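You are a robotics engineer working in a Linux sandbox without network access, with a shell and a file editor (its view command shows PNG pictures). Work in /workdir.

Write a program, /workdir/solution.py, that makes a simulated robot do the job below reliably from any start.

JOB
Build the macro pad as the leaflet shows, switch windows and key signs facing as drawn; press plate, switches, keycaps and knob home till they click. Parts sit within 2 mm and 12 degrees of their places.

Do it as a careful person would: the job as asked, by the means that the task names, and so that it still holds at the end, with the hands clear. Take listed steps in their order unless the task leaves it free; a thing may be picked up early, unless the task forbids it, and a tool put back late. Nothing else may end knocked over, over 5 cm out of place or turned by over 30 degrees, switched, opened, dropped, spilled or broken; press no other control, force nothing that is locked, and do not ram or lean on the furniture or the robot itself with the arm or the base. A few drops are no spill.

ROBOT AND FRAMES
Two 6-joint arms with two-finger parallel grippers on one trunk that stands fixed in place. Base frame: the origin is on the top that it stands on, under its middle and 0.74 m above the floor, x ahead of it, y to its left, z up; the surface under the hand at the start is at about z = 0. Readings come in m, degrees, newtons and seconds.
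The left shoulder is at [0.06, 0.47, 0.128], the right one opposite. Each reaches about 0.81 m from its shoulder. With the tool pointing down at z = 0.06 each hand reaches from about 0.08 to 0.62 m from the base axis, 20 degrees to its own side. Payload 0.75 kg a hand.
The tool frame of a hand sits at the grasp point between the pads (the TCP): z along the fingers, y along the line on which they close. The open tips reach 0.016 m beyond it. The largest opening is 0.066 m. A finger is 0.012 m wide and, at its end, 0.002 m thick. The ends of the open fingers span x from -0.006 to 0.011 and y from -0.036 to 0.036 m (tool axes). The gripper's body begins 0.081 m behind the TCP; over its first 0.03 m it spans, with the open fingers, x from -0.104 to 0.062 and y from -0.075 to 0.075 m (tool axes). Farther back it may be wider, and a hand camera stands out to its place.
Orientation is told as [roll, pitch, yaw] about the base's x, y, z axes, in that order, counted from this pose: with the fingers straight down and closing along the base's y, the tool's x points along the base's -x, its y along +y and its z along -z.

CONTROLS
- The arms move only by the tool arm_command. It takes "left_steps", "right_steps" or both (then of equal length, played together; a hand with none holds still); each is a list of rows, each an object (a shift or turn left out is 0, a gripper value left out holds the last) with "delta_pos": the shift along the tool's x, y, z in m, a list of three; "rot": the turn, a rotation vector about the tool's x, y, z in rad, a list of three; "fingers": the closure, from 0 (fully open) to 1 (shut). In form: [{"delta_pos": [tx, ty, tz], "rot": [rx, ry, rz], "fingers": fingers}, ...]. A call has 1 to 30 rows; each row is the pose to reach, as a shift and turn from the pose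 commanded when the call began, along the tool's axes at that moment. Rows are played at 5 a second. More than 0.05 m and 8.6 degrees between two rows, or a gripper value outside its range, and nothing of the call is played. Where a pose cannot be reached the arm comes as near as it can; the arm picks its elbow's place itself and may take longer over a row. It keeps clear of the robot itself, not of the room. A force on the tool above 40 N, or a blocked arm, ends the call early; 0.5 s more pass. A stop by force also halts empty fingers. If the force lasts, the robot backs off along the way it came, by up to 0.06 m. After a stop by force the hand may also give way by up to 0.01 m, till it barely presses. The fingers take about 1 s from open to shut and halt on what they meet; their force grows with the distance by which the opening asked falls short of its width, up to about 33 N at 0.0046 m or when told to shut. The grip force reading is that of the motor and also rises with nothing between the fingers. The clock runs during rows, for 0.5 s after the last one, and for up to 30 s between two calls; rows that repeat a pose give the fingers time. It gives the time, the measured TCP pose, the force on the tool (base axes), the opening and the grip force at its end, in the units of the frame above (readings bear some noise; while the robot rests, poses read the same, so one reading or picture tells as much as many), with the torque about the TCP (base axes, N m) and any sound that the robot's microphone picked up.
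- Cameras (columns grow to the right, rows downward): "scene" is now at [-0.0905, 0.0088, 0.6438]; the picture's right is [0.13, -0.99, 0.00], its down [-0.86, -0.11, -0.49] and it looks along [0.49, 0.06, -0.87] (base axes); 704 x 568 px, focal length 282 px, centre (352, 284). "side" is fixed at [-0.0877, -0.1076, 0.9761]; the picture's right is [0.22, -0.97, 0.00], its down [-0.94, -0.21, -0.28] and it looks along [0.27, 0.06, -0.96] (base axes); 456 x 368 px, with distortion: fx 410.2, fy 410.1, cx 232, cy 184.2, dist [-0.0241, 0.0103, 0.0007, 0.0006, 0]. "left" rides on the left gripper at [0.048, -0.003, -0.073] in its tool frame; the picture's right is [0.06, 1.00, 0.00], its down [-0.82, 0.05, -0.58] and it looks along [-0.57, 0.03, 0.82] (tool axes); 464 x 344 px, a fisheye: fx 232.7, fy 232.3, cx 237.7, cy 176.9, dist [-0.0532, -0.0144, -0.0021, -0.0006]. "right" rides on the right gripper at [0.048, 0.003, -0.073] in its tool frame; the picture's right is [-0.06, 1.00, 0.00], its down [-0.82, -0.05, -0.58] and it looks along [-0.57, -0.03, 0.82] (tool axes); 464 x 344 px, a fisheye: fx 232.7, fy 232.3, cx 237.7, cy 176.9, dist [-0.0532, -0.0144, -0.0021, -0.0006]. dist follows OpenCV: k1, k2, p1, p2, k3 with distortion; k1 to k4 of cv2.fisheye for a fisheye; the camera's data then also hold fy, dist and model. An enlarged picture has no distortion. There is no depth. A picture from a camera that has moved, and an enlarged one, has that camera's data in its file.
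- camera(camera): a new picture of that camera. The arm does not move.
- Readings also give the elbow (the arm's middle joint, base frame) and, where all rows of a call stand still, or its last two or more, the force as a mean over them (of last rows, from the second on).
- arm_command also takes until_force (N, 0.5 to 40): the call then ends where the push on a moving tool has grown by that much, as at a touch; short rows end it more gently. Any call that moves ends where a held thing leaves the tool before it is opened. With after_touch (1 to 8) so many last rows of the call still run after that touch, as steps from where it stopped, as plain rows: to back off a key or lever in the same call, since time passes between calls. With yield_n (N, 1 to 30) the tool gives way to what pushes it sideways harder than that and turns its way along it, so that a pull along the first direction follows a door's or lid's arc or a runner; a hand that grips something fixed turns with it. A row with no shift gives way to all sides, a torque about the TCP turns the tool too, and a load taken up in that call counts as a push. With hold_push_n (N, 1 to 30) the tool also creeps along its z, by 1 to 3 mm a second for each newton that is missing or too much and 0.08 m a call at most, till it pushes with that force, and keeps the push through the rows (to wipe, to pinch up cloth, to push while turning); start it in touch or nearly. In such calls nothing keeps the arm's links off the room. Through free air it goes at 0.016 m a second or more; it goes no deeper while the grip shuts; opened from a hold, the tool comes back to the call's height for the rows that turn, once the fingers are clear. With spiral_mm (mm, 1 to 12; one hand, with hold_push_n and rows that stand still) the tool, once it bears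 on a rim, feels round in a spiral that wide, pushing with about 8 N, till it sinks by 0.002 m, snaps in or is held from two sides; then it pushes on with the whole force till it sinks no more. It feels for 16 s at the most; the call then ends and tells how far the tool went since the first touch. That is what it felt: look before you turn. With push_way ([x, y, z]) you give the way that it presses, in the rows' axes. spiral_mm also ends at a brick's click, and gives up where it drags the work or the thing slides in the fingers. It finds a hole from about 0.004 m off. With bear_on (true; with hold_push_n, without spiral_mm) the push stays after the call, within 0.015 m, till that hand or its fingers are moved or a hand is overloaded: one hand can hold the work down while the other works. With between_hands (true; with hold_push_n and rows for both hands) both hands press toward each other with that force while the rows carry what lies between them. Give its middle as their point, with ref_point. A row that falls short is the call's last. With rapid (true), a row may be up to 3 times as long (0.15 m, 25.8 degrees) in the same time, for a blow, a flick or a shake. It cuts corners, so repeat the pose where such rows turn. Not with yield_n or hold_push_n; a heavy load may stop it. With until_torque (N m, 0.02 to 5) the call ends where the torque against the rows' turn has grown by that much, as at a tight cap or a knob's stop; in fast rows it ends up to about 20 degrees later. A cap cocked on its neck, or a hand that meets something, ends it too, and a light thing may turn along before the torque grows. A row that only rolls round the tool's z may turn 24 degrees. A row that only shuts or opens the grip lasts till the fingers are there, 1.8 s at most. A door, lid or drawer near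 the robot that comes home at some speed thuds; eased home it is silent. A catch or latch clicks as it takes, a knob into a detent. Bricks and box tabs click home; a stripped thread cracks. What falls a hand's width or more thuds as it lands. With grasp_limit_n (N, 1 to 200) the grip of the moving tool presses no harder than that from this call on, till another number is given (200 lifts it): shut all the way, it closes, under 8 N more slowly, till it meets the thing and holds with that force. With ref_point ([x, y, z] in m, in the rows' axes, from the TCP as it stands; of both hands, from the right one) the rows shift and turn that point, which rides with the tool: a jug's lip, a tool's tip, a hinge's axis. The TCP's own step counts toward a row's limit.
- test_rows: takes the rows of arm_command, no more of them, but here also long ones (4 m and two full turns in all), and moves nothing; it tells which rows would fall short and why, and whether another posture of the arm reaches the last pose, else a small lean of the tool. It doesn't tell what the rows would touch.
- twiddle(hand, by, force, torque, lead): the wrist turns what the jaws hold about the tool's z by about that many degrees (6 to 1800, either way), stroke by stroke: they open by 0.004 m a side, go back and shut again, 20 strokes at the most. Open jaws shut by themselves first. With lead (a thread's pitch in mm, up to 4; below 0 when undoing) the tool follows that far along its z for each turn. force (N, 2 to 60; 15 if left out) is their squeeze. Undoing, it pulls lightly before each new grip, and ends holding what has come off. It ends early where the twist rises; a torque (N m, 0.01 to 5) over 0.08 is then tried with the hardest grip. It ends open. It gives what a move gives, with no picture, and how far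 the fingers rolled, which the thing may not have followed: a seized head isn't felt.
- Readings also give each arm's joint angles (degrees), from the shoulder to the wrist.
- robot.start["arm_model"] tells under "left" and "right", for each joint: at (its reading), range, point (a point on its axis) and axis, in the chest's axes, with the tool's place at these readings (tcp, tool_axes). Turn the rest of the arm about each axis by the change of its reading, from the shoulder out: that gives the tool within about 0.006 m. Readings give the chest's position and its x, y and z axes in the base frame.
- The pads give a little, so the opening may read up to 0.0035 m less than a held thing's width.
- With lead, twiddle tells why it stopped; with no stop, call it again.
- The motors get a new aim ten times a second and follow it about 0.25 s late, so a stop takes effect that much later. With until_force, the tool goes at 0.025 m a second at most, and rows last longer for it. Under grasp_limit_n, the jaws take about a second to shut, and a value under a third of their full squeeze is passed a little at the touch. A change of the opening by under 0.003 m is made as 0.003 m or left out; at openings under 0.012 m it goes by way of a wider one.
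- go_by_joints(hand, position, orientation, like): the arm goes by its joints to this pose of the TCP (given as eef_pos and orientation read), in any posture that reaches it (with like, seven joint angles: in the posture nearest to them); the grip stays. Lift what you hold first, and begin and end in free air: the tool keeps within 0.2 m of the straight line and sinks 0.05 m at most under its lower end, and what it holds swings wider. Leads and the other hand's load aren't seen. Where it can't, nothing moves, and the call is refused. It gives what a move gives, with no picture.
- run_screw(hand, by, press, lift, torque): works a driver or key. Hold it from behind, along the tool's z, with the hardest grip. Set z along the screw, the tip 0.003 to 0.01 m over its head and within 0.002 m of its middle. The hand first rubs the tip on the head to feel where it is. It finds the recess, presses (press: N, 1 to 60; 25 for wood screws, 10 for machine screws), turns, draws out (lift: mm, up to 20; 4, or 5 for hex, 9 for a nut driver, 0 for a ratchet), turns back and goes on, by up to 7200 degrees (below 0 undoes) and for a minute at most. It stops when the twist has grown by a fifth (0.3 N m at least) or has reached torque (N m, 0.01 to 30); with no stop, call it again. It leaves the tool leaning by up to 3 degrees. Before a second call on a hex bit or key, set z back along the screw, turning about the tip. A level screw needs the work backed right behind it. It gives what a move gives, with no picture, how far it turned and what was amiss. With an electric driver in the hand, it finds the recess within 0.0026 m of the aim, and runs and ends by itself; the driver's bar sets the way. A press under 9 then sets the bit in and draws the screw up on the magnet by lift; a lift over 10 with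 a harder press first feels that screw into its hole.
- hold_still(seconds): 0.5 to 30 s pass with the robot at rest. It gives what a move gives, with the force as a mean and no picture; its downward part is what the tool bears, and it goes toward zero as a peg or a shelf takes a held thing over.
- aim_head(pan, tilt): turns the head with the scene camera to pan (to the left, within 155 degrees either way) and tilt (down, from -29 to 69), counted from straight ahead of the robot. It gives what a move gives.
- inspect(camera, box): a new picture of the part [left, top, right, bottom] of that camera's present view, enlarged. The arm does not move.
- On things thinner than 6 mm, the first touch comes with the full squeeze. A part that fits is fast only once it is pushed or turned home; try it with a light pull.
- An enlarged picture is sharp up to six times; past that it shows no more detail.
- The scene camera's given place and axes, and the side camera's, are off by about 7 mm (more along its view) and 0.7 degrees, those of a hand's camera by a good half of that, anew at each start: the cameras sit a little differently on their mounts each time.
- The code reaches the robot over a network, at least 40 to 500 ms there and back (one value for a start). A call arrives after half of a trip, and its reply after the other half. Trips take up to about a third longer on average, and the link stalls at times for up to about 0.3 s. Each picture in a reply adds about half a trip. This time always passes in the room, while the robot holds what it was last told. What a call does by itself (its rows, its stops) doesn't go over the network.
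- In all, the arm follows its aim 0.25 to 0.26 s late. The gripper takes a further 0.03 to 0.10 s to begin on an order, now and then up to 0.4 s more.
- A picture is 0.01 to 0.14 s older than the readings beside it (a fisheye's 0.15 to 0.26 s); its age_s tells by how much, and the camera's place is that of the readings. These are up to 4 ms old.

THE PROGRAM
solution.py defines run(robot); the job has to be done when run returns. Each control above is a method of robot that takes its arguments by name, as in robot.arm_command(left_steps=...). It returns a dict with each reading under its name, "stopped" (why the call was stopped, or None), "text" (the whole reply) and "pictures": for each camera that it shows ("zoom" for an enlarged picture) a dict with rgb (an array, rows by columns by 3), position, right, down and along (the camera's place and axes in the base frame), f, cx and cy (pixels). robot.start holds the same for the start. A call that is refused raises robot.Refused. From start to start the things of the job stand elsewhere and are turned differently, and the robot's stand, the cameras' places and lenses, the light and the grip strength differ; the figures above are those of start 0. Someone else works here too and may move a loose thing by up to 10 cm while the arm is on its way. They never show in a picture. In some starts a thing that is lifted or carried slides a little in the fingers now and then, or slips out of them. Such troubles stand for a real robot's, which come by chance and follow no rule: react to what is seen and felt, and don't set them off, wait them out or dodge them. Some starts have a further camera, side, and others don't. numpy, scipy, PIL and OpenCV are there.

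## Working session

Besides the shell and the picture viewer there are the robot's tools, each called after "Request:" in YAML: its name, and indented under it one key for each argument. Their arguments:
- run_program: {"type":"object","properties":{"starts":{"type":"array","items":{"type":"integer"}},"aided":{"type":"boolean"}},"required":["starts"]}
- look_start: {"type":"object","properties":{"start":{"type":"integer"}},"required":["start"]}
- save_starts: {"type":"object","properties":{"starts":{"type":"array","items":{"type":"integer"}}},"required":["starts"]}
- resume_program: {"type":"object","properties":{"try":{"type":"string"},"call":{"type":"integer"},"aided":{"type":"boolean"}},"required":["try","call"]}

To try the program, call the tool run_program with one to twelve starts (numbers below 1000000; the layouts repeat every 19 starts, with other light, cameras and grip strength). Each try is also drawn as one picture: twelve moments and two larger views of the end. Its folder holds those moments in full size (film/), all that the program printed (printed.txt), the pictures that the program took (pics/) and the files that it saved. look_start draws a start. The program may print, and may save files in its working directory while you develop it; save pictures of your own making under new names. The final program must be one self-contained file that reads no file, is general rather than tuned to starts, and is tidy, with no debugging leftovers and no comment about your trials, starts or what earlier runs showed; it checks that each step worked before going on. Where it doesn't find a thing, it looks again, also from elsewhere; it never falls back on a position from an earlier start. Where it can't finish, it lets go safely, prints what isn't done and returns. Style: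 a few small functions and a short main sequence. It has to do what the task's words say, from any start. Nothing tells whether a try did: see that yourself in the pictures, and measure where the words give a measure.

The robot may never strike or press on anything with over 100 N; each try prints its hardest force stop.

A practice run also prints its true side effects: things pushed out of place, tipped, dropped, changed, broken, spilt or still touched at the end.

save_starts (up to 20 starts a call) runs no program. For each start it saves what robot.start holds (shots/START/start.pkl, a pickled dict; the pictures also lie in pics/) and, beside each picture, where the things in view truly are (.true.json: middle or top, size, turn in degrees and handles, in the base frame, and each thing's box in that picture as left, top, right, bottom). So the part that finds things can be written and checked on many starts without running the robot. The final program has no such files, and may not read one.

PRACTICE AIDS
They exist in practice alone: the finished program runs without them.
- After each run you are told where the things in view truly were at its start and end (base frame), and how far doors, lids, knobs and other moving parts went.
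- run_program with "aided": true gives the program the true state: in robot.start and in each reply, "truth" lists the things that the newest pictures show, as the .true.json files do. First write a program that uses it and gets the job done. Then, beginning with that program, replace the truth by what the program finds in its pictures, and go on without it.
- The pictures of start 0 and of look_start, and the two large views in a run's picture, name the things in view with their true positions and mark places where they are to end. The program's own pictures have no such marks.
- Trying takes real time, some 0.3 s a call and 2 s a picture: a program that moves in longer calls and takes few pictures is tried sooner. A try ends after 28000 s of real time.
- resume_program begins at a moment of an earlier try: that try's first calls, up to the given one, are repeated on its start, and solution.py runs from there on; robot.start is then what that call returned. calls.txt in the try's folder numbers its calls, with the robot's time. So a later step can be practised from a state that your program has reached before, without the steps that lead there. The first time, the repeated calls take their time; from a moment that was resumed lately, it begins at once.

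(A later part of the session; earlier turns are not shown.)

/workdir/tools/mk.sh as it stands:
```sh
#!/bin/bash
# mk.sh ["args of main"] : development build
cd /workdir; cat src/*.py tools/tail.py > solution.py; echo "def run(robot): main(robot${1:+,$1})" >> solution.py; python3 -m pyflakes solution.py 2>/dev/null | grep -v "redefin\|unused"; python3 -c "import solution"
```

```bash
cd /workdir && cat src/e_find.py src/f_arm.py
```

```text
# ---------------------------------------------------------------- recognising loose parts

SURE, SPAN = .4, 11  # the score from which a part counts as seen; the shifts over which patterns are compared
GRID = np.stack(np.meshgrid(*[1.5 * (np.arange(19 + SPAN) - 9 - SPAN // 2 - .5)] * 2, [0]), -1)[:, :, 0]
INNER = GRID[2:-2, 2:-2]


@dataclass(eq=False)
class Part:
    name: str
    pose: np.ndarray
    score: float
    model = property(lambda self: MODELS[self.name])
    thing = property(lambda self: (self.model, self.pose))
    middle = property(lambda self: carry(self.pose, self.model.middle))


def patterns(patches):
    """Band-passed brightness and colour of square patches, for every shift of a window, as unit vectors."""
    patches = np.asarray(patches, "f4")
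    bands = gaussian_filter(patches, (0, .6, .6, 0)) - gaussian_filter(patches, (0, 3, 3, 0))
    windows = np.lib.stride_tricks.sliding_window_view(bands, (20, 20), (1, 2))
    return unit(windows.reshape(*windows.shape[:3], -1))


def drawing(model, axes):
    """The pattern of the model as seen along the z of these axes."""
    points = carry(shift(model.middle) @ axes, INNER.reshape(-1, 3) - 30 * Z)
    points = np.vstack([points + axes[:3, :2] @ d for d in ((.2, .55), (-.55, .2), (-.2, -.55), (.55, -.2))])
    labels = model.cast(points, np.tile(axes[:3, 2], (len(points), 1)))[1]
    return patterns([TINT[labels].reshape(4, *INNER.shape).mean(0)])[0, 3, 3]


@lru_cache(None)
def gallery(name, n=200):
    z, around = np.linspace(-1, 1, 2 * n + 1)[1::2], np.arange(n) * np.pi * (3 - 5 ** .5)
    axes = [swing(Z, (r * np.cos(a), r * np.sin(a), h)) for h, r, a in zip(z, np.sqrt(1 - z * z), around)]
    return axes, np.array([drawing(MODELS[name], a) for a in axes])


def patches(view, frames):
    uv = np.vstack([view.pixels(carry(T, GRID)) for T in frames])
    return patterns(view.sample(uv, .75 * view.f / view.depth(frames[0][:3, 3])).reshape(-1, *GRID.shape))


def rest_near(name, T):
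    """The turn that takes the part into the nearest pose in which it rests on a level top."""
    tilts = (0, 31, 73, 90, 106, 123) if name in SWITCHES else (0, 102, 180)
    ups = np.array([(turn(Z * side) @ turn(X * tilt))[:3, 2] for tilt in tilts for side in range(0, 360, 90)])
    return swing(T[:3, :3] @ ups[np.argmax(ups @ T[2, :3])], Z)


def toppled(part):
    """The part as it comes to rest when it is let go."""
    rest = rest_near(part.name, part.pose) if part.name in SMALL else ORIGIN
    return Part(part.name, shift(part.middle) @ rest @ shift(-part.middle) @ part.pose, part.score)


def hue_match(view, colour, sight):
    """1 if no other cap's colour is nearer to what the picture shows round the line of sight, else less."""
    seen = unit(np.median(view.sample(view.pixels(carry(sight, GRID[10:-10, 10:-10])), 1), (0, 1)))
    off = {key: length(seen - unit(TINT[list(COLOURS).index(key)])) for key in KEYS}
    return min(off.values()) / off[colour]


def matched(view, name, guess, others=()):
    """The small part fitted from this guess, scored by its outline, its likeness, its hue and how well it rests."""
    model = MODELS[name]
    T, score = view.fit(model, guess, others, slack=(8, 15))
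    sight = view.facing(carry(T, model.middle))
    score *= drawing(model, frame((inv(T) @ sight)[:3, :3])) @ patches(view, [sight])[0, SPAN // 2, SPAN // 2]
    if name.endswith("cap"):
        score *= hue_match(view, name.split()[0], sight)
    return Part(name, T, score * np.interp(length(twist(rest_near(name, T))), (4, 12), (1, .85)))


def quarters(T):
    return [T @ turn(Z * a) for a in range(0, 360, 90)]


def best(parts):
    return max(parts, key=lambda part: part.score, default=None)


def apart(part, others, distance):
    return all(length(part.middle - other.middle) > distance for other in others)


def refit(view, part, reach, others):
    """The part fitted anew near where it is thought to be; a small one may turn out to face another way."""
    if part.name in FLAT:
        guesses = [part.pose @ turn(v) for v in product((0, -6, 6), (0, -6, 6), (0, -4, 4))]
        reaches = (5, 4, 3, 2, 1.2, .8, .5)
        return Part(part.name, *view.seek(part.model, guesses, reach, others, 6, reaches=reaches, slack=(10, 8)))
    ways = quarters(view.seek(part.model, [part.pose], reach, others, slack=(3, 2))[0])
    scores = [matched(view, part.name, T, others).score for T in ways] if part.name != "knob" else 0
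    way = ways[np.argmax(np.multiply(scores, (1.1, 1, 1, 1)))]
    return Part(part.name, *view.fit(part.model, way, others, slack=(3, 2)))


def heights(points, things):
    """The height of the topmost thing under or over each point."""
    above, down = np.c_[points[:, :2], np.full(len(points), 99)], np.tile(-Z, (len(points), 1))
    return 99 - np.min([model.cast(carry(inv(T), above), down @ T[:3, :3])[0] for model, T in things], 0)


def drop(model, T, ground):
    """How far the model can sink till it rests on the ground under its middle."""
    corners, inner = carry(T, model.corners), carry(T, (model.corners + model.middle) / 2)
    return (corners[:, 2] - heights(inner, ground)).min()


def rested(view, model, T, ground):
    """The pose slid along the line of sight till the model lies on the ground."""
    sight = carry(T, model.middle) - view.pose[:3, 3]
    for _ in range(3):
        T = shift(-sight / sight[2] * drop(model, T, ground)) @ T
    return T


def knurl(view, T):
    """How much more the knob's side changes round its axis than along it, as its ridges make it do."""
    x, y, _ = carry(inv(T), view.pose[:3, 3])
    side = [[(9 * np.cos(a), 9 * np.sin(a), z) for a in np.arctan2(y, x) + np.linspace(-.7, .7, 25)]
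            for z in range(3, 12)]
    shade = view.sample(view.pixels(carry(T, side)), 1)[..., 0]
    return np.median(np.abs(np.diff(shade.mean(0)))) / (np.abs(np.diff(shade, axis=0)).mean() + .01 * shade.mean())


def knob_at(view, point, ground, others=()):
    """The knob near a point. It is a mirror, so only its edges tell and, where it lies, its ridges."""
    model, lying = MODELS["knob"], [turn(Z * a) @ turn(90 * X) for a in range(0, 180, 10)]
    centred = shift(-model.middle)
    guesses = [shift(point) @ rest @ centred for rest in (ORIGIN, *lying)]
    for reach in (12, 5):
        slid = view.slide(model, [rested(view, model, T, ground) for T in guesses], reach, others)
        found = sorted(((T, score * (T[2, 2] > .5 or np.interp(knurl(view, T), (.3, 1.5), (.6, 1.1))))
                        for T, score in slid), key=lambda pair: -pair[1])
        guesses = [T for T, _ in found[:2]]
    T, score = found[0]
    far, near = sorted((T, T @ inv(centred) @ turn(180 * X) @ centred), key=lambda T: T[:3, 2] @ (T - view.pose)[:3, 3])
    return Part("knob", near if view.slide(BORE, [near], 2, others)[0][1] > .45 else far, 1.1 * score)


def likenesses(view, point, names):
    """Guesses at the small part round a point, from a gallery of its looks."""
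    frames = [view.facing(point) @ turn(Z * roll) for roll in range(0, 360, 15)]
    seen = patches(view, frames).reshape(24 * SPAN ** 2, -1)
    for name in (name for name in names if name != "knob"):
        axes, drawn = gallery(name)
        match = (drawn @ seen.T).reshape(-1, SPAN ** 2)
        for k in np.argsort(-match.max(1))[:40]:
            v, u = 1.5 * (np.array(divmod(match[k].argmax(), SPAN)) - SPAN // 2)
            T, centred = frames[k % 24] @ shift(u, v, 0) @ inv(axes[k // 24]), shift(-MODELS[name].middle)
            rest, score = rest_near(name, T), match[k].max()
            yield Part(name, T @ centred, score - .1)
            yield Part(name, shift(T[:3, 3]) @ rest @ frame(T[:3, :3]) @ centred, score - length(twist(rest)) / 150)


def recognise(view, point, names, ground, others=(), expected=None):
    """The small part that best explains the picture round a point; an expected one is given the benefit of doubt."""
    distinct = []
    for guess in sorted(likenesses(view, point, names), key=lambda part: -part.score):
        if len(distinct) < 7 and not any(other.name == guess.name and (
                other.pose * guess.pose)[:3, :3].sum(0).min() > .96 for other in distinct):
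            distinct.append(guess)
    found = [matched(view, guess.name, guess.pose, others) for guess in distinct]
    if expected and expected.name != "knob":
        guess, _ = view.slide(expected.model, quarters(expected.pose), 10, others)[0]
        found.append(matched(view, expected.name, guess, others))
        found[-1].score *= 1.15
    if "knob" in names and all(part.score < SURE for part in found):
        found.append(knob_at(view, point, ground, others))
    return best(found)


class Plan:
    """A picture laid out on a level plane, one cell to the mm."""

    def __init__(self, view, xs, ys, height=MAT):
        self.view, self.points = view, np.stack(np.meshgrid(np.arange(*xs), np.arange(*ys), [height]), -1)[:, :, 0]
        self.uv = view.pixels(self.points)
        self.colour = view.sample(self.uv, view.f / view.depth(self.points.mean((0, 1))))
        self.free = ((self.uv > 30) & (self.uv < view.size - 30)).all(2)

    def hide(self, things):
        """Leave out the cells that show these things."""
        label = self.view.trace(things, self.uv[::2, ::2].reshape(-1, 2))[1].reshape(self.uv[::2, ::2].shape[:2])
        hidden = cv2.erode(cv2.dilate((label > 2).astype("u1"), np.ones((9, 9))), np.ones((7, 7)))
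        self.free &= cv2.resize(hidden, self.free.shape[::-1]) == 0

    def hole_patterns(self, name):
        """Distinct level poses in which the eight key holes of the board or plate seem to lie, the likeliest first."""
        weights, size, contrast = FLAT[name]
        shade = (100 + 150 * self.colour @ np.linalg.solve(OPPONENT, weights)).astype("u1")
        holes = contrast(cv2.medianBlur(shade, size), shade).clip(5, 30) - 5.
        holes = cv2.GaussianBlur(holes * self.free, (0, 0), 2.5)
        holes, (h, w), found = np.pad(np.sqrt(holes), 90), holes.shape, []
        for yaw, stretch in product(range(0, 360, 3), np.arange(.88, 1.13, .04)):
            cells = (np.add(list(KEYS.values()), [[(0, 2)], [(9.5, 2)]]) * [stretch, 1]) @ turn(-yaw * Z)[:2, :2]
            on, between = (sum(holes[v:v + h:2, u:u + w:2] for u, v in row) for row in (cells + 90.5).astype(int))
            k = np.unravel_index((on - between).argmax(), on.shape)
            found.append((on[k] - between[k], shift(self.points[::2, ::2][k]) @ turn(Z * yaw)))
        while found:
            yield (T := max(found, key=lambda pair: pair[0])[1])
            found = [pair for pair in found if length(twist(inv(T) @ pair[1])) > 30]

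    def flat_part(self, name, others=()):
        """The board or the plate, fitted at one pattern of holes after another till it fits well."""
        found = []
        for T in islice(self.hole_patterns(name), 4):
            guesses = [T @ turn(Z * c) @ turn((a, b, 0))
                       for a in (-10, 0, 10) for b in (-12, -6, 0, 6, 12) for c in range(-6, 7, 2)]
            fitted = self.view.seek(MODELS[name], guesses, 6, others, 6, reaches=(3, 2, 1.5, 1, 1), slack=(8, 8))
            found += [part := Part(name, *fitted), refit(self.view, part, 6, others)]
            if best(found).score > .55:
                break
        return best(found)

    def small_parts(self, names, ground, others=(), most=50, first=(), expected=None):
        """What lies at the points named first and at the spots that stand out from their surroundings."""
        levels = (128 + 120 * (self.colour - [1, 0, 0])).clip(0, 255).astype("u1")
        odd = np.minimum(length(cv2.absdiff(levels, cv2.medianBlur(levels, 45))) / 12, 1)
        lines = np.maximum(*(cv2.morphologyEx(odd, cv2.MORPH_OPEN, np.ones(k)) for k in ((1, 61), (61, 1))))
        odd, found = cv2.morphologyEx(odd - lines, cv2.MORPH_OPEN, np.ones((3, 3))).astype("f4"), []
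        while len(found) < most:
            spots = cv2.GaussianBlur(odd * self.free, (0, 0), 5)
            if spots.max() < .2 and len(found) >= len(first):
                break
            point = first[len(found)] if len(found) < len(first) else self.points.reshape(-1, 3)[spots.argmax()]
            found.append(part := recognise(self.view, point, names, ground, others, None if found else expected))
            self.free &= length(self.points - point) > 8
            if part.score > SURE:
                self.hide([part.thing])
        found.sort(key=lambda part: -part.score)
        return [part for i, part in enumerate(found) if apart(part, found[:i], 11)]

# ---------------------------------------------------------------- the arms

LINKS = [(Z, (0, 0, 0)), (Y, (60, 0, 300)), (Y, (0, 0, 300)), (Z, (0, 0, 0)), (Y, (0, 0, 0)), (Z, (0, 0, 200))]
LOWEST, HIGHEST = np.array([(-170, -100, 26, -170, 10, -172), (170, 67, 174, 170, 124, 172)])
DOWN, TIP = turn(180 * Y), shift(3, 0, 16.5)
LOOK, HIGH = 30, 55  # how far before a grip the hand looks, and how high it travels
LEAN, WALL = 42, 645  # how far a hand may lean, and how far to the side an elbow may go
# For each joint: how far it sags, how far friction holds it back, and how soft it is.
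SAG, PLAY, SOFTNESS = np.array([(0, -1, -.3, 0, 0, 0), (.15, .7, .35, .2, .2, .2), (1, 1, 1, 3, 3, 3)])
# How much an arm's errors may change between two looks, and how exact a look is.
DRIFT, NOISE = np.diag([0, 0, 0, .05, .05, .2, .8, .8, .6]) ** 2, np.diag([.2, .2, .5, .8, .5, .2]) ** 2


class Trouble(Exception):
    """A step did not work out."""


def tool_pose(q):
    """The tool as seen from the shoulder."""
    T = np.eye(4)
    for a, (axis, link) in zip(q, LINKS):
        T = T @ turn(a * axis) @ shift(link)
    return T


def posture(T):
    """Joint angles for a tool pose, or for the nearest one within the arm's length."""
    x, y, z = T[:3, 3] - 200 * T[:3, 2]
    upper, far, slant = np.hypot(60, 300), np.clip(length([x, y, z]), 70, 603), np.arctan2(np.hypot(x, y), z)
    swivel = np.arctan2(y, x)
    shoulder = slant - np.arccos((far ** 2 + 60 ** 2) / (2 * upper * far)) - np.arctan2(60, 300)
    forearm = slant + np.arccos((far ** 2 - 60 ** 2) / (600 * far))
    W = Rotation.from_euler("ZY", (swivel, forearm)).as_matrix().T @ T[:3, :3]
    return np.degrees([swivel, shoulder, forearm - shoulder,
                       np.arctan2(W[1, 2], W[0, 2]), np.arccos(W[2, 2].clip(-1, 1)), np.arctan2(W[2, 1], -W[2, 0])])


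@lru_cache(None)
def fingers(opening, step=1):
    """Both fingers in the tip frame: the tool's axes, midway between the fingertips."""
    blade = slab((-5.07, 5.07), (0, 1.64), [0]) + slab((-31.7, 19.7), (7.4, 40.2), [-80])
    knuckle = slab((0, 23), (10, 34), (-57, -80))
    return Model([("black", np.add(corners, [0, opening / 2, 0]) * [1, side, 1])
                  for corners in (blade, knuckle) for side in (-1, 1)], step)


@lru_cache(None)
def hand_points(opening):
    """Points on the fingers and, with a margin, on the gripper's body, camera and wrist."""
    points = fingers(opening, 2.5).points
    return np.vstack([points[points[:, 2] > -36], slab(np.linspace(-112, 64, 9), np.linspace(-80, 80, 8), (-93, -135)),
                      slab((25, 50, 75), (-30, 0, 30), (-74, -125)), disc(90, *range(-160, -281, -30), n=8)])


def back(T, distance):
    return T @ shift(0, 0, -distance)


def raised(T):
    """The pose lifted till the hand could swing down over all things."""
    return shift(Z * max(0, HIGH + 216 - back(T, 216)[2, 3])) @ T


def hand_at(point, yaw=0, lean=0):
    return shift(point) @ turn(Z * yaw) @ turn(Y * lean) @ DOWN


def leaning(T):
    return angle(T[:3, 2], -Z)


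def righted(T, lean=0):
    """The pose turned about the tip till the hand leans by no more than that."""
    return shift(T[:3, 3]) @ turn(unit(np.cross(T[:3, 2], -Z)) * max(0, leaning(T) - lean)) @ frame(T[:3, :3])


def clearance(poses, opening, things, most=6):
    """The least distance between the hand, in any of these poses, and the things."""
    points = np.vstack([carry(T, hand_points(round(opening))) for T in poses])
    return min((model.distance(carry(inv(P), points), most).min() for model, P in things), default=most)


class Arm:
    """One arm with its camera. Poses are those of the tip frame in the pad frame."""

    def __init__(self, robot, hand, clicks):
        self.robot, self.hand, self.clicks, self.reply, self.base = robot, hand, clicks, robot.start, np.eye(4)
        self.shoulder = shift(1000 * np.add(robot.start["chest position"], robot.start["arm_model"][hand]["point"][1]))
        self.lens = robot.start["pictures"][hand]
        self.eye = inv(self.shoulder @ tool_pose(self.q) @ TIP) @ camera_pose(self.lens)
        self.errors, self.doubt = np.zeros(9), np.diag([1.5, 1, 1, 3, 3, 4, 10, 10, 4]) ** 2
        self.aim, self.sag, self.held = self.q, SAG.copy(), None

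    tip = property(lambda self: self.tip_at(self.errors))
    opening = property(lambda self: 1000 * self.reply[self.hand + "_gripper_width"])
    force = property(lambda self: np.array(self.reply[self.hand + "_ft_force"]))

    @property
    def q(self):
        turned = frame(Rotation.from_euler("xyz", self.reply[self.hand + "_orientation"], degrees=True).as_matrix())
        return posture(inv(self.shoulder) @ shift(1000 * np.array(self.reply[self.hand + "_eef_pos"])) @ turned @ DOWN)

    def tip_at(self, errors):
        return shift(errors[6:]) @ self.base @ self.shoulder @ tool_pose(self.q + errors[:6]) @ TIP

    def joints(self, goal):
        return posture(inv(shift(self.errors[6:]) @ self.base @ self.shoulder) @ goal @ inv(TIP)) - self.errors[:6]

    def leeway(self, goal):
        """About how many degrees the arm stays off its joint limits, its own foot, the trunk and the wall."""
        q, shoulder = self.joints(goal), self.base @ self.shoulder
        elbow, wrist = carry(shoulder @ turn(Z * q[0]) @ turn(Y * q[1]), 300 * Z), (back(goal, 216) - shoulder)[:2, 3]
        gaps = np.array([length(wrist) - 160, max(440 - abs(wrist[0]), wrist[1] + 20), WALL - elbow[0]])
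        return min(*(q - LOWEST), *(HIGHEST - q), *gaps / 4)

    def learn(self, seen, point):
        """Take in the pose at which the pad appears, as joint offsets and a shift of the base."""
        def near(T):
            return twist(shift(-point) @ T @ shift(point))
        H = np.array([near(self.tip_at(self.errors + e) @ inv(self.tip)) for e in np.eye(9)]).T
        self.doubt = self.doubt + DRIFT
        gain = self.doubt @ H.T @ np.linalg.inv(H @ self.doubt @ H.T + NOISE)
        self.errors, self.doubt = self.errors + gain @ near(inv(seen)), self.doubt - gain @ H @ self.doubt

    def look(self, point, width):
        """An enlarged picture of about that many mm round a point, taken at rest, since pictures come late."""
        self.order(self.robot.hold_still, self.aim, seconds=.5)
        camera, lens = self.tip @ self.eye, self.lens
        ray = carry(inv(camera), point)
        off = np.radians(angle(ray, Z))
        off *= np.polyval([*lens["dist"][::-1], 1], off ** 2)
        half = np.clip(lens["f"] * width / 2 / length(ray), 39, 165)
        centre = np.clip(off * lens["f"] * unit(ray[:2]) + [lens["cx"], lens["cy"]], half + 1,
                         np.array(lens["rgb"].shape[1::-1]) - half - 1)
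        reply = self.robot.inspect(camera=self.hand, box=np.r_[centre - half, centre + half].tolist())
        note(self, reply, camera)  #D
        return View(reply["pictures"]["zoom"], camera)

    def own(self):
        """The fingers and what they hold, as things."""
        held = [(self.held.model, self.tip @ self.held.pose)] if self.held else []
        return [(fingers(round(self.opening)), self.tip), *held]

    def find_fingers(self):
        """Correct the camera's place on the hand by the look of the open fingers; tells whether they were seen."""
        view = self.look(self.tip[:3, 3], 90)
        guesses = [shift(view.pose[:3, 2] * d) @ self.tip for d in range(-20, 21, 4)]
        seen, score = view.seek(fingers(round(self.opening, 1)), guesses, 12, reaches=(6, 4, 2, 1, .5), slack=(5, .01))
        print('    fingers', twist(inv(self.tip) @ seen)[:3], '%.2f' % score)  #D
        if score > .6:
            self.eye = inv(seen) @ view.pose
        return score > .6

    def order(self, control, aim, **arguments):
        """Call a control that sends the joints to that aim; tells whether it was stopped."""
        self.reply = control(**arguments)
        for sound in re.findall("snap|pop", "".join(re.findall("heard.*", self.reply["text"]))):
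            self.clicks[:] = [sound] if sound == "snap" else []
        self.aim = self.q + self.sag if self.reply["stopped"] or aim is None else aim
        return bool(self.reply["stopped"])

    def rows(self, aim, rows, **options):
        return self.order(self.robot.arm_command, aim, **{self.hand + "_steps": rows}, **options)

    def glide(self, aim, force):
        """Go in a straight line to these joint angles, or till the hand meets that force."""
        step = twist(inv(tool_pose(self.aim)) @ tool_pose(aim))
        rows = [{"delta_pos": (v[:3] / 1000).tolist(), "rot": np.radians(v[3:]).tolist()}
                for v in np.linspace(0, step, min(31, 3 + int(length(step) / 6)))[1:]]
        return self.rows(aim, rows, until_force=force)

    def send(self, aim):
        """Go to these angles by the joints; if that is refused, in shorter stages or else in a straight line."""
        T = self.shoulder @ tool_pose(aim)
        like = np.insert(aim * ([-1, 1, 1, -1, 1, -1] if self.hand == "left" else 1), 2, 0)
        orientation = Rotation.from_matrix((T @ DOWN)[:3, :3]).as_euler("xyz", degrees=True)
        try:
            return self.order(self.robot.go_by_joints, aim, hand=self.hand, position=(T[:3, 3] / 1000).tolist(),
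                              orientation=orientation.tolist(), like=like.tolist())
        except self.robot.Refused:
            if np.abs(aim - self.aim).max() > 50:
                return self.send((self.aim + aim) / 2) or self.send(aim)
            return self.glide(aim, 20)

    def aim_for(self, goal):
        """Joint aims that make up for the friction on the way to the goal."""
        q = self.joints(goal)
        way = np.sign(q - self.q) * (np.abs(q - self.q) > .03)
        return np.where(way, q + self.sag + way * PLAY, self.aim), way

    def miss(self, goal):
        """How far the tip is from a pose, where height and turns count for less."""
        return length(twist(inv(goal) @ self.tip) * [1, 1, .4, .3, .3, .3])

    def move(self, goal):
        """Go to a pose through free air."""
        start, (aim, way) = self.aim, self.aim_for(goal)
        if self.send(aim):
            if "blocked" in (why := self.reply["stopped"]):
                self.glide(start, 20)
            raise Trouble(why)
        self.sag = (self.sag + .4 * np.abs(way) * (aim - self.q - way * PLAY - self.sag)).clip(SAG - .6, SAG + .6)

    def settle(self, goal, within):
        """Come down to a pose, again and again till the tip is within about so many mm of it."""
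        for count in range(12):
            self.move(back(goal, 4))
            self.move(goal)
            if self.miss(goal) < within + .04 * count:
                break
            if self.miss(goal) > 3 and count > 1:
                print('      unsettled', self.hand, twist(inv(goal) @ self.tip), self.joints(goal), self.q, self.aim)  #D
                raise Trouble("the hand does not get there")
        print('      settled', count + 1, twist(inv(goal) @ self.tip))  #D

    def clear(self, T):
        """The pose lifted and drawn away from the leaflet and the trunk, where the hand can turn freely."""
        (x, y), side = (T - self.base)[:2, 3], -np.sign(self.shoulder[1, 3])
        ahead = np.clip(y, 150, 60 - self.base[1, 3]) - y
        return shift(side * max(0, min(ahead / 2, 200 - side * x)), ahead, 0) @ raised(T)

    def travel(self, goal):
        """Up, across and down."""
        if self.miss(goal) > 15:
            start, end = self.clear(self.tip), self.clear(goal)
            way = (start - end)[:3, 3]
            for T in (raised(self.tip), start, shift(way / 2 * (length(way) > 250)) @ end, end, raised(goal)):
                if self.miss(T) > 8 and self.leeway(T) > 0:
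                    self.move(T)
        self.move(goal)

    def way_out(self, T):
        """Poses on the way from this one to where the hand can turn freely."""
        return [T, *np.linspace(raised(T), self.clear(T), 3)]

    def can(self, goal, spare=3):
        return all(self.leeway(T) > spare for T in (goal, back(goal, LOOK), self.clear(back(goal, LOOK))))

    def reach(self, goal, force):
        """Go straight on to a pose, or till the hand meets that force; tells whether it met something."""
        return self.glide(self.aim_for(goal)[0], force)

    def lower(self, goal):
        """Come down till what is held rests. The joints' friction can feign a touch, so each stage is tried twice."""
        for height, force in ((11, 12), (11, 12), (-6, 3), (-6, 7)):
            if (self.tip - goal)[2, 3] > max(height, 0) + 3:
                self.reach(shift(height * Z) @ goal, force)

    def push(self, force, **options):
        """Press straight down. The soft joints give way at a slant, so the aim goes along that slant."""
        levers = np.array([(self.tip_at(self.errors + e) - self.tip)[:3, 3] for e in np.eye(9)[:6]])
        way = -unit(levers[:, 2] * SOFTNESS @ levers) @ self.tip[:3, :3]
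        if force <= 30:
            self.rows(None, [{}] * 10, hold_push_n=force, push_way=way.tolist(), **options)
        else:
            rows = [{"delta_pos": (way * far).tolist()} for far in np.linspace(.002, .04, 20)]
            self.rows(None, rows, until_force=force)

    def grip(self, opening):
        self.rows(self.aim, [{"fingers": float(1 - min(opening / 66, 1))}] * 2)
```

```bash
cd /workdir && cat src/g_bench.py
```

```text
# ---------------------------------------------------------------- what is on the table

STEPS = [("board", shift(0, 0, -5)), ("plate", ORIGIN),
         *((SWITCHES[i // 4], shift(*key, 0)) for i, key in enumerate(KEYS.values())),
         *((colour + " cap", shift(*key, 6.5)) for colour, key in KEYS.items()), ("knob", shift(*SHAFT, 3))]
# For each kind of part: where it is gripped, its width there and the sides it is gripped from; how high over
# its seat it first touches and how high it sits before the click; where the fingertips press it.
Kind = namedtuple("Kind", "centre width yaws entry loose top")
KINDS = {"board": Kind((*SHAFT, 10), 6, range(0, 360, 90), 9, 0, None),
         "plate": Kind((0, 0, -2.3), 50, (0, 180), 16, 2, (-8, 10, 0)),
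         "switch": Kind((0, 0, .4), 15.6, range(0, 360, 90), 8, .8, (0, 0, 10.3)),
         "cap": Kind((0, 0, 2.8), 18, range(0, 360, 90), 5, 1, (0, 0, 10.8)),
         "knob": Kind((0, 0, 7), 18, range(0, 360, 30), 12, 1, (0, 0, 15.1))}
Grip = namedtuple("Grip", "cost arm pose opening rough", defaults=[None] * 4)


def kind(name):
    return KINDS[name.split()[-1]]


@lru_cache(None)
def face_poses(name):
    """Tip frames, counted from the part, that close on two of its opposite faces."""
    return [back(hand_at(kind(name).centre, yaw, lean), -1 - 2 * abs(np.sin(np.radians(lean))))
            for yaw in kind(name).yaws for lean in (range(-180, 180, 6) if name in SMALL else [0])]


def rough_poses(part):
    """Tip frames, counted from the part, that close on it anyhow: good enough to get it out of a corner."""
    if part.name == "plate":
        return [shift(x, 0, z) @ pose for x, z, pose in product(range(-60, 61, 20), (0, 1.2), face_poses("plate"))]
    return [inv(part.pose) @ hand_at(part.middle + height * Z, yaw, lean)
            for height, yaw, lean in product((-2.5, 3), range(0, 360, 15), range(-36, 37, 12)) if part.name in SMALL]


def detour(part):
    """What a rough grip costs."""
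    return 140 + angle(part.pose[:3, 2], Z)


def on_pad(point):
    return (np.abs(point[:2]) < (85, 32)).all()


class Bench:
    """The robot and all that it knows of the table, in the pad frame."""

    def __init__(self, robot):
        self.robot, self.clicks = robot, []
        self.arms = [Arm(robot, hand, self.clicks) for hand in ("left", "right")]
        self.built, self.loose, self.fixed, self.pad = [], [], [], Model(case_solids(), 1.2)
        self.lost, self.tried, self.dice = [], [], np.random.default_rng(0)

    wanted = property(lambda self: list(dict(STEPS[len(self.built):])))
    ground = property(lambda self: [(GROUND, ORIGIN), (self.pad, ORIGIN)])
    standing = property(lambda self: self.fixed + [(self.pad, ORIGIN)])

    def add(self, name, seat):
        self.built, self.lost, self.tried = self.built + [Part(name, seat, 1)], [], []
        self.pad = Model(self.pad.solids + placed(MODELS[name].solids, seat), 1.2)

    def park(self, but=None):
        for arm in self.arms:
            goal = arm.base @ arm.shoulder @ hand_at((270, 0, 90))
            if arm is not but and arm.miss(goal) > 30:
                arm.move(raised(arm.tip))
                if self.fixed and arm.leeway(arm.clear(arm.tip)) > 0:
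                    arm.move(arm.clear(arm.tip))
                arm.move(goal)

    def overview(self):
        """One sharp picture of the table, put together from enlarged ones."""
        self.park()
        tiles = [self.robot.inspect(camera="scene", box=[u, v, u + 141, v + 114])["pictures"]["zoom"]
                 for v in (196, 306, 416) for u in (148, 282, 416)]
        centres = np.array([(tile["cx"], tile["cy"]) for tile in tiles])
        offsets = centres.max(0) - centres
        rgb = np.zeros((*(offsets.max(0)[::-1] + tiles[0]["rgb"].shape[:2]).astype(int), 3), "u1")
        for tile, offset in zip(tiles, offsets):
            place = np.c_[np.eye(2), offset]
            cv2.warpAffine(tile["rgb"], place, rgb.shape[1::-1], rgb, borderMode=cv2.BORDER_TRANSPARENT)
        return dict(tiles[0], rgb=rgb)

    def find_case(self):
        """Fix the pad frame by the case on its mat, and find the leaflet."""
        for pan, tilt in ((0, 60), (8, 57), (-8, 63)):
            self.robot.aim_head(pan=pan, tilt=tilt)
            picture = self.overview()
            view = View(picture, camera_pose(picture))
            jig, score = view.seek(JIG, [shift(240, 50, -TABLE) @ turn(-90 * Z)], 150, reaches=(12, 6, 3, 2, 1.5))
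            print('jig', twist(jig), score)  #D
            if score > .5:
                break
        else:
            raise Trouble("the case is not found")
        self.head = inv(jig) @ view.pose
        base = inv(shift(*jig[:2, 3], -TABLE) @ swing(jig[:3, 2], Z) @ frame(jig[:3, :3]))
        for arm in self.arms:
            arm.base = base
        whole = View(self.robot.camera(camera="scene")["pictures"]["scene"], self.head)
        guesses = [shift(x, 205, TABLE + 3) @ turn(Z * a) for x in (-60, 40, 140) for a in range(-12, 13, 4)]
        leaflet, _ = whole.seek(LEAFLET, guesses, 70, reaches=(20, 10, 6, 5), slack=(50, 50, 1, 1, 1, 10))
        self.fixed = [(GROUND, ORIGIN), (LEAFLET, leaflet), (STAND, base)]
        self.survey(picture)

    def calibrate(self, arm):
        """Look at the empty case from several sides, to learn the arm's errors."""
        self.park(but=arm)
        known, looks = arm.find_fingers(), 0
        for yaw, lean in ((0, 25), (55, 25), (-55, 25), (0, 0), (90, 0), (180, 0)):
            T = turn(Z * 180 * (arm.hand == "left")) @ hand_at((25, 0, 80), yaw, lean)
            if arm.leeway(T) > 0:
                arm.move(T)
                known = known or arm.find_fingers()
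                looks += known and self.see_jig(arm)
        if looks < 2:
            raise Trouble(f"the {arm.hand} hand's camera does not show its fingers and the case")

    def see_jig(self, arm):
        """Learn from one look at the case on its mat; tells whether it was seen."""
        guesses = [arm.tip @ inv(arm.tip_at(e)) for e in self.dice.multivariate_normal(arm.errors, arm.doubt, 30)]
        view, spread = arm.look(0 * Z, 200), np.mean([length(T[:3, 3]) for T in guesses])
        guesses = [shift(view.pose[:3, 2] * (T[:3, 3] @ view.pose[:3, 2])) @ frame(T[:3, :3]) for T in guesses]
        seen, score = view.seek(JIG, guesses, 8 + 1.3 * spread, arm.own(), 6, reaches=(5, 4, 3, 2, 1, .6))
        show(view, 'jig %.2f' % score, (JIG, seen, arm.own()))  #D
        print('    jig', twist(seen), '%.2f' % score)  #D
        if score > .55:
            arm.learn(seen, 0 * Z)
        return score > .55

    def locate(self, arm, point, others=()):
        """Look at the pad, and learn from it where the hand is; gives the view."""
        others = [*others, *arm.own(), self.fixed[0]]
        for reach in (4, 10):
            view = arm.look(point, 130 if len(self.built) > 1 else 170)
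            seen, score = view.seek(self.pad, [ORIGIN], reach, others,
                                    reaches=(1.5, 1, .6, .4), slack=(1, 1, .5, .05, .05, .5))
            show(view, 'pad %.2f' % score, (self.pad, seen, others))  #D
            print('   ', CALLS[0], 'pad', twist(seen)[[0, 1, 2, 5]], '%.2f' % score)  #D
            if score > .4:
                arm.learn(seen, point)
                view.pose = inv(seen) @ view.pose
                return view
        raise Trouble("the pad is not seen")

    def survey(self, picture=None):
        """Find all loose parts anew with the head's camera."""
        view = View(picture or self.overview(), self.head)
        plan, self.loose = Plan(view, (-350, 450), (-310, 220), MAT + 5), []
        plan.hide(self.fixed)
        for name in (name for name in FLAT if name in self.wanted):
            self.loose.append(plan.flat_part(name))
            plan.hide([self.loose[-1].thing])
        plan.hide([(self.pad, ORIGIN)])
        for part in plan.small_parts([name for name in self.wanted if name in SMALL], self.ground):
            self.loose.append(Part(part.name, rested(view, *part.thing, self.ground), part.score))
        print('survey', *('%s %.2f %s;' % (p.name, p.score, p.middle[:2].round()) for p in self.loose if p.score > .3))  #D

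    def hover(self, point, height):
        """Hold an open hand over a point, turned as it may; gives the arm, if there is room for one."""
        yaws = self.dice.permutation(range(0, 360, 45))
        for lean, spare, arm, yaw in product((0, 20, -20, 35), (12, 3), self.arms, yaws):
            T = back(hand_at(point, yaw, lean), height)
            if arm.can(T, spare) and clearance(arm.way_out(T), 66, self.standing, 15) > 12:
                self.park(but=arm)
                if arm.opening < 60:
                    arm.grip(66)
                arm.travel(T)
                return arm

    def look_for(self, arm, name, point, width):
        """A hand's view round a point; on the pad, whose clutter would drown a small part, the pad is left out."""
        view, plain = arm.look(point, width), on_pad(point) and name not in (*FLAT, "knob")
        return view.without(self.ground + arm.own(), MODELS[name]) if plain else view

    def scan(self, name, point, expected):
        """Find anew, with a hand's camera, what lies round a point; gives the parts of that name."""
        height, width = (115, 220) if name in FLAT else (45, 120)
        if not (arm := self.hover(point, height)):
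            return []
        view, others = self.look_for(arm, name, point, width), arm.own()
        plan = Plan(view, *np.add.outer(point[:2], (-width / 2, width / 2)), point[2])
        plan.hide(others)
        found = (self.scan_flat if name in FLAT else self.scan_small)(plan, name, point, expected, others)
        show(view, ' '.join('%s %.2f' % (p.name[:5], p.score) for p in found), *((*p.thing, others) for p in found))  #D
        print('   ', CALLS[0], arm.hand, 'scan', point.round(), *('%s %.2f %s t%.0f;' % (p.name, p.score, p.middle.round(), angle(p.pose[:3, 2], Z)) for p in found))  #D
        self.loose += found
        return [part for part in found if part.name == name and part.score > SURE]

    def scan_flat(self, plan, name, point, expected, others):
        """Forget where the board or plate was thought to be; gives it, if the plan shows it."""
        self.loose = [part for part in self.loose if part.name != name]
        plan.hide([self.fixed[0], *(part.thing for part in self.loose if part.name in FLAT)])
        found = [plan.flat_part(name, others + self.ground)]
        if expected:
            found.append(refit(plan.view, expected, 15, others))
        return [part for part in [best(found)] if part.score > .6]

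    def scan_small(self, plan, name, point, expected, others):
        """Forget what was thought to lie round the point; gives the loose parts that the plan shows there."""
        plan.hide(self.fixed)
        if on_pad(point):  # here a part need not stand out, so every cell is tried
            cells = [point + (x, y, 0) for x, y in product((0, -15, 15, -30, 30), repeat=2)]
            found = plan.small_parts([name], self.ground, others, 25, cells, expected)
        else:
            found = plan.small_parts(self.wanted, self.ground, others, 10, [point], expected)
        found = [Part(part.name, rested(plan.view, *part.thing, self.ground), part.score)
                 for part in found if part.score > .33 and apart(part, self.built[2:], 7)]
        found = [part for part in found if length(part.middle - point) < 50]
        self.loose = [part for part in self.loose if length(part.middle - point) > 30 and apart(part, found, 14)]
        return found

    def look_again(self, arm, part):
        """The part as the hand's camera sees it from close by."""
        view, others = self.look_for(arm, part.name, part.middle, 140 if part.name in FLAT else 55), arm.own()
        if part.name in FLAT:
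            seen = refit(view, part, 10, others + self.ground)
        else:
            seen = recognise(view, part.middle, [part.name], self.ground, others, part)
        show(view, 'again %.2f' % seen.score, (*seen.thing, others))  #D
        print('   ', CALLS[0], 'again', twist(inv(part.pose) @ seen.pose), '%.2f' % seen.score, 't%.0f' % angle(seen.pose[:3, 2], Z))  #D
        if seen.score < (.6 if part.name in FLAT else .3):
            raise Trouble("it is not where it was seen")
        return seen

    def strain(self, arm, name, grip, seat):
        """How awkward it is to seat a part that is held like this; from 50 on it needs another grip."""
        T = shift(2 * Z) @ seat @ grip
        if leaning(grip) > 20 or not arm.can(T, 0):
            return 100
        return 20 * max(0, 1 - clearance([T], kind(name).width + 3, self.standing)) + 5 * max(0, 12 - arm.leeway(T))

    def grips(self, part, seat, rough=False):
        """The grips that the arms can take on a part; one that needs no second grip is far cheaper."""
        opening = kind(part.name).width + (16 if rough else 8)
        near = [other.thing for other in self.loose if 11 < length(other.middle - part.middle) < 110]
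        for pose in rough_poses(part) if rough else face_poses(part.name):
            T = part.pose @ pose
            arms = [arm for arm in self.arms if leaning(T) < LEAN + 2 and arm.can(T, 0)
                    and (part.name != "plate" or arm.can(PLATE_REST @ pose))]
            path = arms and [T, back(T, 12), *arms[0].way_out(back(T, LOOK))]
            if arms and (room := clearance(path, opening, self.standing)) > -1.5:
                risk = (.3 * leaning(T) + 25 * max(0, 1 - room, 2 - clearance(path[:3], opening, near))
                        + 12 * rough * np.clip(T[2, 3] - part.middle[2], 0, 3)
                        + 60 * sum(length(twist(inv(T) @ other)) < 15 for other in self.tried))
                for arm in arms:
                    strain = 0 if rough else self.strain(arm, part.name, pose, seat)
                    effort = detour(part) if rough else leaning(pose) + (strain if strain < 35 else 100)
                    way = 3 * max(0, 10 - arm.leeway(T)) + min(.2 * arm.miss(path[2]), 10)
                    yield Grip(risk + effort + way, arm, pose, opening, rough)

    def choose_grip(self, part, seat):
        """The cheapest grip; its cost is infinite if there is none."""
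        options = [Grip(np.inf), *self.grips(part, seat)]
        if all(grip.cost > detour(part) for grip in options):
            options += self.grips(part, seat, rough=True)
        return min(options, key=lambda grip: grip.cost)

    def leads(self, name, seat):
        """Points to look at for a part, with what is expected there: where it was lost or seen, then all over."""
        def faith(part):
            return part.score - .05 * sum(length(T[:3, 3] - part.middle) < 25 for T in self.tried)

        def named():
            parts = [part for part in self.loose if part.name == name and (faith(part) > SURE or name in FLAT)]
            parts.sort(key=lambda part: min(self.choose_grip(part, seat).cost, 400) - 100 * part.score)
            return [(part.middle, part) for part in parts]
        while self.lost:
            yield self.lost.pop(0), None
        yield from 2 * named()
        for most in (6, None):
            self.survey()
            yield from named()
            unclear = [part for part in self.loose if name in SMALL and (faith(part) < .7 or part.name == "knob")]
            yield from ((part.middle, None) for part in sorted(unclear, key=faith, reverse=True)[:most])
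        step = 70 if name in SMALL else 140
        for point in sorted(product(range(-280, 421, step), range(-280, 141, step)), key=length):
            yield self.under(point), None

    def under(self, point):
        """Where the middle of a part would be that lay under this point."""
        return np.r_[point[:2], heights(np.array([point]), self.ground) + 6]

    def free_spots(self):
        """Points where the ground is level and empty all round, the nearest to the case first."""
        cells = np.stack(np.meshgrid(np.arange(-280, 350, 5), np.arange(-220, 170, 5), [0.]), -1)[:, :, 0]
        things = self.standing + [other.thing for other in self.loose]
        level = cells[..., 2] = heights(cells.reshape(-1, 3), things).reshape(cells.shape[:2])
        ring = cv2.getStructuringElement(cv2.MORPH_ELLIPSE, (13, 13))
        free = (cv2.morphologyEx(level, cv2.MORPH_GRADIENT, ring) < .5) & (level < MAT + 1)
        return sorted(cells[::4, ::4][free[::4, ::4]], key=length)
```

```bash
cd /workdir && cat src/h_job.py
```

```text
# ---------------------------------------------------------------- the job


def find(bench, name, seat):
    """The handiest part of that name that a hand's camera sees."""
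    for lead in bench.leads(name, seat):
        costs = {part: bench.choose_grip(part, seat).cost for part in bench.scan(name, *lead)}
        if min(costs.values(), default=np.inf) < np.inf:
            return min(costs, key=costs.get)
    raise Trouble("it is nowhere within reach")


def fits(arm, name):
    """Whether the shut fingers stand as far apart as that part is wide."""
    return -3.5 < arm.opening - kind(name).width < 1.5


def check_grip(bench, arm):
    """Make sure that the hand still holds its part, and see how the part sits in it."""
    (hand, (model, T)), name = arm.own(), arm.held.name
    if not fits(arm, name):
        said(arm, 'bad opening')  #D
        raise Trouble("the fingers do not hold it")
    view = arm.look(carry(T, model.middle), 120 if name in FLAT else 40)
    seen = refit(view, Part(name, T, 1), 5, [hand, *bench.ground])
    show(view, 'held %.2f' % seen.score, (*seen.thing, [hand]))  #D
    print('   ', CALLS[0], 'held', twist(inv(T) @ seen.pose), '%.2f' % seen.score, 'w %.1f' % arm.opening)  #D
    if seen.score < (.6 if name in FLAT else SURE):
        raise Trouble("it is not seen in the fingers")
    arm.held.pose = inv(arm.tip) @ seen.pose


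def approach(bench, part, seat):
    """Bring a hand before a part, till a close look confirms the grip; gives the grip and the part as seen."""
    for count in range(4):
        grip = bench.choose_grip(part, seat)
        if not (arm := grip.arm):
            raise Trouble("it cannot be gripped where it lies")
        goal = part.pose @ grip.pose
        print('   ', CALLS[0], 'grip', '%.0f' % grip.cost, arm.hand, 'rough' * grip.rough, 'lean %.0f in part %.0f' % (leaning(goal), leaning(grip.pose)))  #D
        if count and arm.miss(back(goal, LOOK)) < 10:
            break
        bench.park(but=arm)
        arm.grip(grip.opening)
        arm.travel(back(goal, LOOK))
        bench.tried.append(goal)
        seen = bench.look_again(arm, part)
        bench.tried.pop()
        part.pose = shift(-Z * np.clip(drop(*seen.thing, bench.ground), -4, 4) * (part.name in SMALL)) @ seen.pose
    return grip, seen


def pick(bench, part, seat):
    """Take up a part; gives the grip."""
    grip, seen = approach(bench, part, seat)
    arm, goal = grip.arm, seen.pose @ grip.pose
    if abs(arm.opening - grip.opening) > 3:
        arm.grip(grip.opening)
    bench.tried.append(goal)
    arm.settle(back(goal, 10), 1)
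    if all(arm.reach(back(goal, 2.5), 8) for _ in range(2)):
        said(arm, 'blocked')  #D
        raise Trouble("something is in the fingers' way")
    arm.move(goal)
    for deeper in (0, 1, 2):
        if (short := -(inv(goal) @ arm.tip)[2, 3]) > .7 and arm.force[2] < 6:
            arm.move(back(goal, -deeper - short / 2))
    print('    miss', twist(inv(goal) @ arm.tip)[:3], arm.force)  #D
    arm.grip(0)
    if not (arm.opening > 6 if grip.rough else fits(arm, part.name)):
        said(arm, 'bad grip')  #D
        arm.grip(grip.opening)
        raise Trouble("the fingers do not close on it")
    bench.loose.remove(part)
    arm.held = Part(part.name, inv(arm.tip) @ seen.pose, 1)
    arm.held.pose[1, 3] -= carry(arm.held.pose, kind(part.name).centre)[1]
    arm.move(shift(25 * Z) @ arm.tip)
    if not grip.rough:
        check_grip(bench, arm)
    return grip


def let_go(arm):
    """Ease off, open the fingers a little and draw them back."""
    arm.send(arm.aim)
    arm.grip(max(kind(arm.held.name).width, arm.opening) + 4)
    arm.held = None
    arm.move(back(arm.tip, 25))


def resting_place(bench, arm, seat):
    """A hand pose that puts a flat part back, and a small one on a free spot, as upright as may be."""
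    held, options = arm.held, []
    if held.name in FLAT:
        return PLATE_REST @ inv(held.pose) if held.name == "plate" else bench.tried[-1]
    for spot, yaw in product(bench.free_spots(), bench.dice.permutation(range(0, 360, 45))):
        T = righted(shift(spot) @ turn(Z * yaw) @ inv(held.pose), LEAN - 2)
        points = np.vstack([carry(held.pose, held.model.corners), hand_points(round(arm.opening + 6)) - 1.5 * Z])
        T = shift(Z * (spot[2] - carry(T, points)[:, 2].min())) @ T
        reachable = arm.can(T, 8) and arm.leeway(raised(T)) > 3
        if reachable and clearance([shift(4 * Z) @ T], arm.opening + 6, bench.standing) > 2:
            grips = bench.grips(toppled(Part(held.name, T @ held.pose, 1)), seat)
            options.append((min((grip.cost for grip in grips), default=np.inf), T))
            if len(options) == 10:
                break
    if not options:
        raise Trouble("there is no free spot for it")
    return min(options, key=lambda option: option[0])[1]


def set_down(bench, arm, seat):
    """Put the held part down, to take it anew."""
    goal = resting_place(bench, arm, seat)
    part = toppled(Part(arm.held.name, goal @ arm.held.pose, 1))
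    print('   ', CALLS[0], 'set down', twist(part.pose), 'tilt %.0f' % angle(part.pose[:3, 2], Z))  #D
    arm.travel(raised(goal))
    if arm.miss(raised(goal)) > 12:
        raise Trouble("the hand does not get to the free spot")
    arm.lower(goal)
    said(arm, 'landed'); print('    miss', twist(inv(goal) @ arm.tip)[:3])  #D
    bench.loose.append(part)
    let_go(arm)


def fetch(bench, name, seat):
    """Take up a part, and take it anew till it is held so that it can go to its seat; gives the arm."""
    for _ in range(6):
        grip = pick(bench, find(bench, name, seat), seat)
        if not grip.rough and bench.strain(grip.arm, name, inv(grip.arm.held.pose), seat) < 50:
            return grip.arm
        set_down(bench, grip.arm, seat)
    raise Trouble("it cannot be gripped the right way")


def insert(bench, arm, seat):
    """Lower the held part into its seat."""
    def over(height):
        return shift(Z * height) @ seat @ inv(arm.held.pose)

    def height():
        return (arm.tip @ arm.held.pose - seat)[2, 3] - part.loose

    def arrived():
        fingers_on_plate = name in SWITCHES and arm.tip[2, 3] < 1
        return bench.clicks or height() < (3 if fingers_on_plate else 1.5)
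    name, part = arm.held.name, kind(arm.held.name)
    arm.travel(over(part.entry + 25))
    for _ in range(4):
        if name in FLAT:  # it hides the case, which is therefore looked at from beside
            arm.move(over(part.entry + 25))
            arm.move(shift(-60 * np.sign(arm.tip[1, 0]) * Y) @ over(part.entry + 25))
            bench.locate(arm, seat[:3, 3])
            arm.move(over(part.entry + 25))
        arm.move(over(part.entry + 8))
        check_grip(bench, arm)
        if bench.strain(arm, name, inv(arm.held.pose), seat) > 70:
            raise Trouble("it has shifted in the fingers")
        if name in SMALL:
            bench.locate(arm, seat[:3, 3])
        arm.settle(over(part.entry + 2), .5)
        arm.reach(over(-3), 4)
        said(arm, 'reach'); where(arm, seat)  #D
        if not arrived() and (height() < 8 or name in SMALL):
            arm.push(8, spiral_mm=2)
            said(arm, 'spiral'); where(arm, seat)  #D
        if arrived():
            if not bench.clicks:
                arm.push(12)
                said(arm, 'push'); where(arm, seat)  #D
            bench.lost = [bench.under(seat[:3, 3])]
            return let_go(arm)
    raise Trouble("it does not go in")


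def in_seat(bench, arm, name, seat):
    """Whether a look shows the part in its seat, be it pressed home or not."""
    model, guess = MODELS[name], shift(Z * kind(name).loose * (not bench.clicks)) @ seat
    view, others = bench.locate(arm, seat[:3, 3], [(model, guess)]), arm.own() + [(bench.pad, ORIGIN)]
    T, score = view.seek(model, [guess], 3, others, slack=(1, 2))
    off = length(carry(T, model.corners) - carry(guess, model.corners)).max()
    show(view, 'seat %.2f' % score, (model, T, others))  #D
    print('   ', CALLS[0], 'seated', twist(inv(guess) @ T), 'off %.1f' % off, '%.2f' % score, 'clicks', len(bench.clicks))  #D
    return score > .55 and off < (6 if name in FLAT else 3)


def press_home(arm, top):
    """Press on a point of the pad with shut fingers, harder and harder till it clicks."""
    goal = shift(top) @ frame(righted(arm.tip)[:3, :3])
    if arm.leeway(goal) < 8:
        raise Trouble("it is too far off for this hand to press")
    arm.move(back(goal, 15))
    arm.grip(0)
    arm.settle(back(goal, 6), .7)
    arm.reach(back(goal, -4), 4)
    said(arm, 'touch')  #D
    for force in (14, 21, 28, 36):
        if not arm.clicks:
            arm.push(force)
            said(arm, 'press %d' % force)  #D
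    arm.move(back(goal, 25))


def recover(bench, seat):
    """Lift the hands out of the work; put down what they still hold, or note where it fell."""
    for arm in bench.arms:
        if arm.tip[2, 3] < HIGH - 15:
            arm.move(back(arm.tip, 15))
        if arm.held:
            arm.grip(0)
            if arm.opening > 1.2:
                set_down(bench, arm, seat)
            else:
                on_pad = [(-55, 0), (0, 0), (55, 0)] if arm.held.name in SMALL else []
                near = [point for point in on_pad if length(arm.tip[:2, 3] - point) < 120]
                arm.held, bench.lost = None, [bench.under(point) for point in (arm.tip[:3, 3], *near)]


def install(bench, name, seat):
    """Fit one part; after any trouble, go on from what a new look shows."""
    top, presses = kind(name).top, 0
    bench.clicks.clear()
    for attempt in range(20):
        print('=== step', len(bench.built), name, 'attempt', attempt, 'call', CALLS[0])  #D
        try:
            recover(bench, seat)
            arm = any(length(point - seat[:3, 3]) < 25 for point in bench.lost) and bench.hover(seat[:3, 3], 35)
            if not (arm and in_seat(bench, arm, name, seat)):
                arm = fetch(bench, name, seat)
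                bench.clicks.clear()
                insert(bench, arm, seat)
                if not (in_seat(bench, arm, name, seat) or bench.clicks):
                    raise Trouble("it is not in its seat")
            if top and not bench.clicks:
                press_home(arm, carry(seat, top))
                presses += 1
                if not bench.clicks and presses < 3:
                    raise Trouble("it has not clicked")
                if not bench.clicks:
                    print(f"Not done for sure: the {name} is in its seat, but no click was heard")
            return bench.add(name, seat)
        except (Trouble, bench.robot.Refused) as trouble:
            print(f"{name}: {trouble}")
    raise Trouble(f"the {name} could not be fitted")


def withdraw(bench):
    """Lower whatever is still held till it touches, let go of it, and take the hands away."""
    for arm in bench.arms:
        if arm.held:
            arm.lower(frame(arm.tip[:3, :3], bench.under(arm.tip[:3, 3])))
            let_go(arm)
    bench.park()


def run(robot):
    bench = Bench(robot)
    try:
        bench.find_case()
        for arm in reversed(bench.arms):
            bench.calibrate(arm)
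        for name, seat in STEPS:
            checkpoint(bench)  #D
            install(bench, name, seat)
    except (Trouble, robot.Refused) as trouble:
        print(f"Not done: {trouble}. Still to be fitted: {', '.join(bench.wanted)}")
    try:
        withdraw(bench)
    except (Trouble, robot.Refused) as trouble:
        print(f"Not done: the hands are not clear: {trouble}")
```

```bash
cd /workdir && cp -r src old/src13 && tools/mk.sh "run='038_start47',n=58,last=3,cap=600,spills=(2,)" && tail -2 solution.py && ls runs | tail -30 && ls runs/038_start47 | head -30
```

```text
    CAP[:]=1e9,19; checkpoint(B); finale(B)
def run(robot): main(robot,run='038_start47',n=58,last=3,cap=600,spills=(2,))
043_start60
043_start61
043_start63
043_start69
044_start60
045_start60
046_start62
046_start66
046_start67
046_start71
046_start72
046_start73
046_start75
046_start77
046_start78
046_start79
046_start80
046_start82
047_start101
047_start110
047_start76
047_start83
047_start84
047_start87
047_start88
047_start89
047_start93
047_start94
047_start98
047_start99
calls.txt
end.png
film
film.png
log.txt
notes.pkl
pics
printed.txt
solution.py
state0058.pkl
state0096.pkl
state0169.pkl
state0273.pkl
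state0402.pkl
state0560.pkl
state0651.pkl
state0700.pkl
state0752.pkl
state0814.pkl
state0870.pkl
state0929.pkl
state0991.pkl
state1047.pkl
state1126.pkl
state1184.pkl
state1262.pkl
state1439.pkl
state1483.pkl
state1566.pkl
v0020_0.jpg
```

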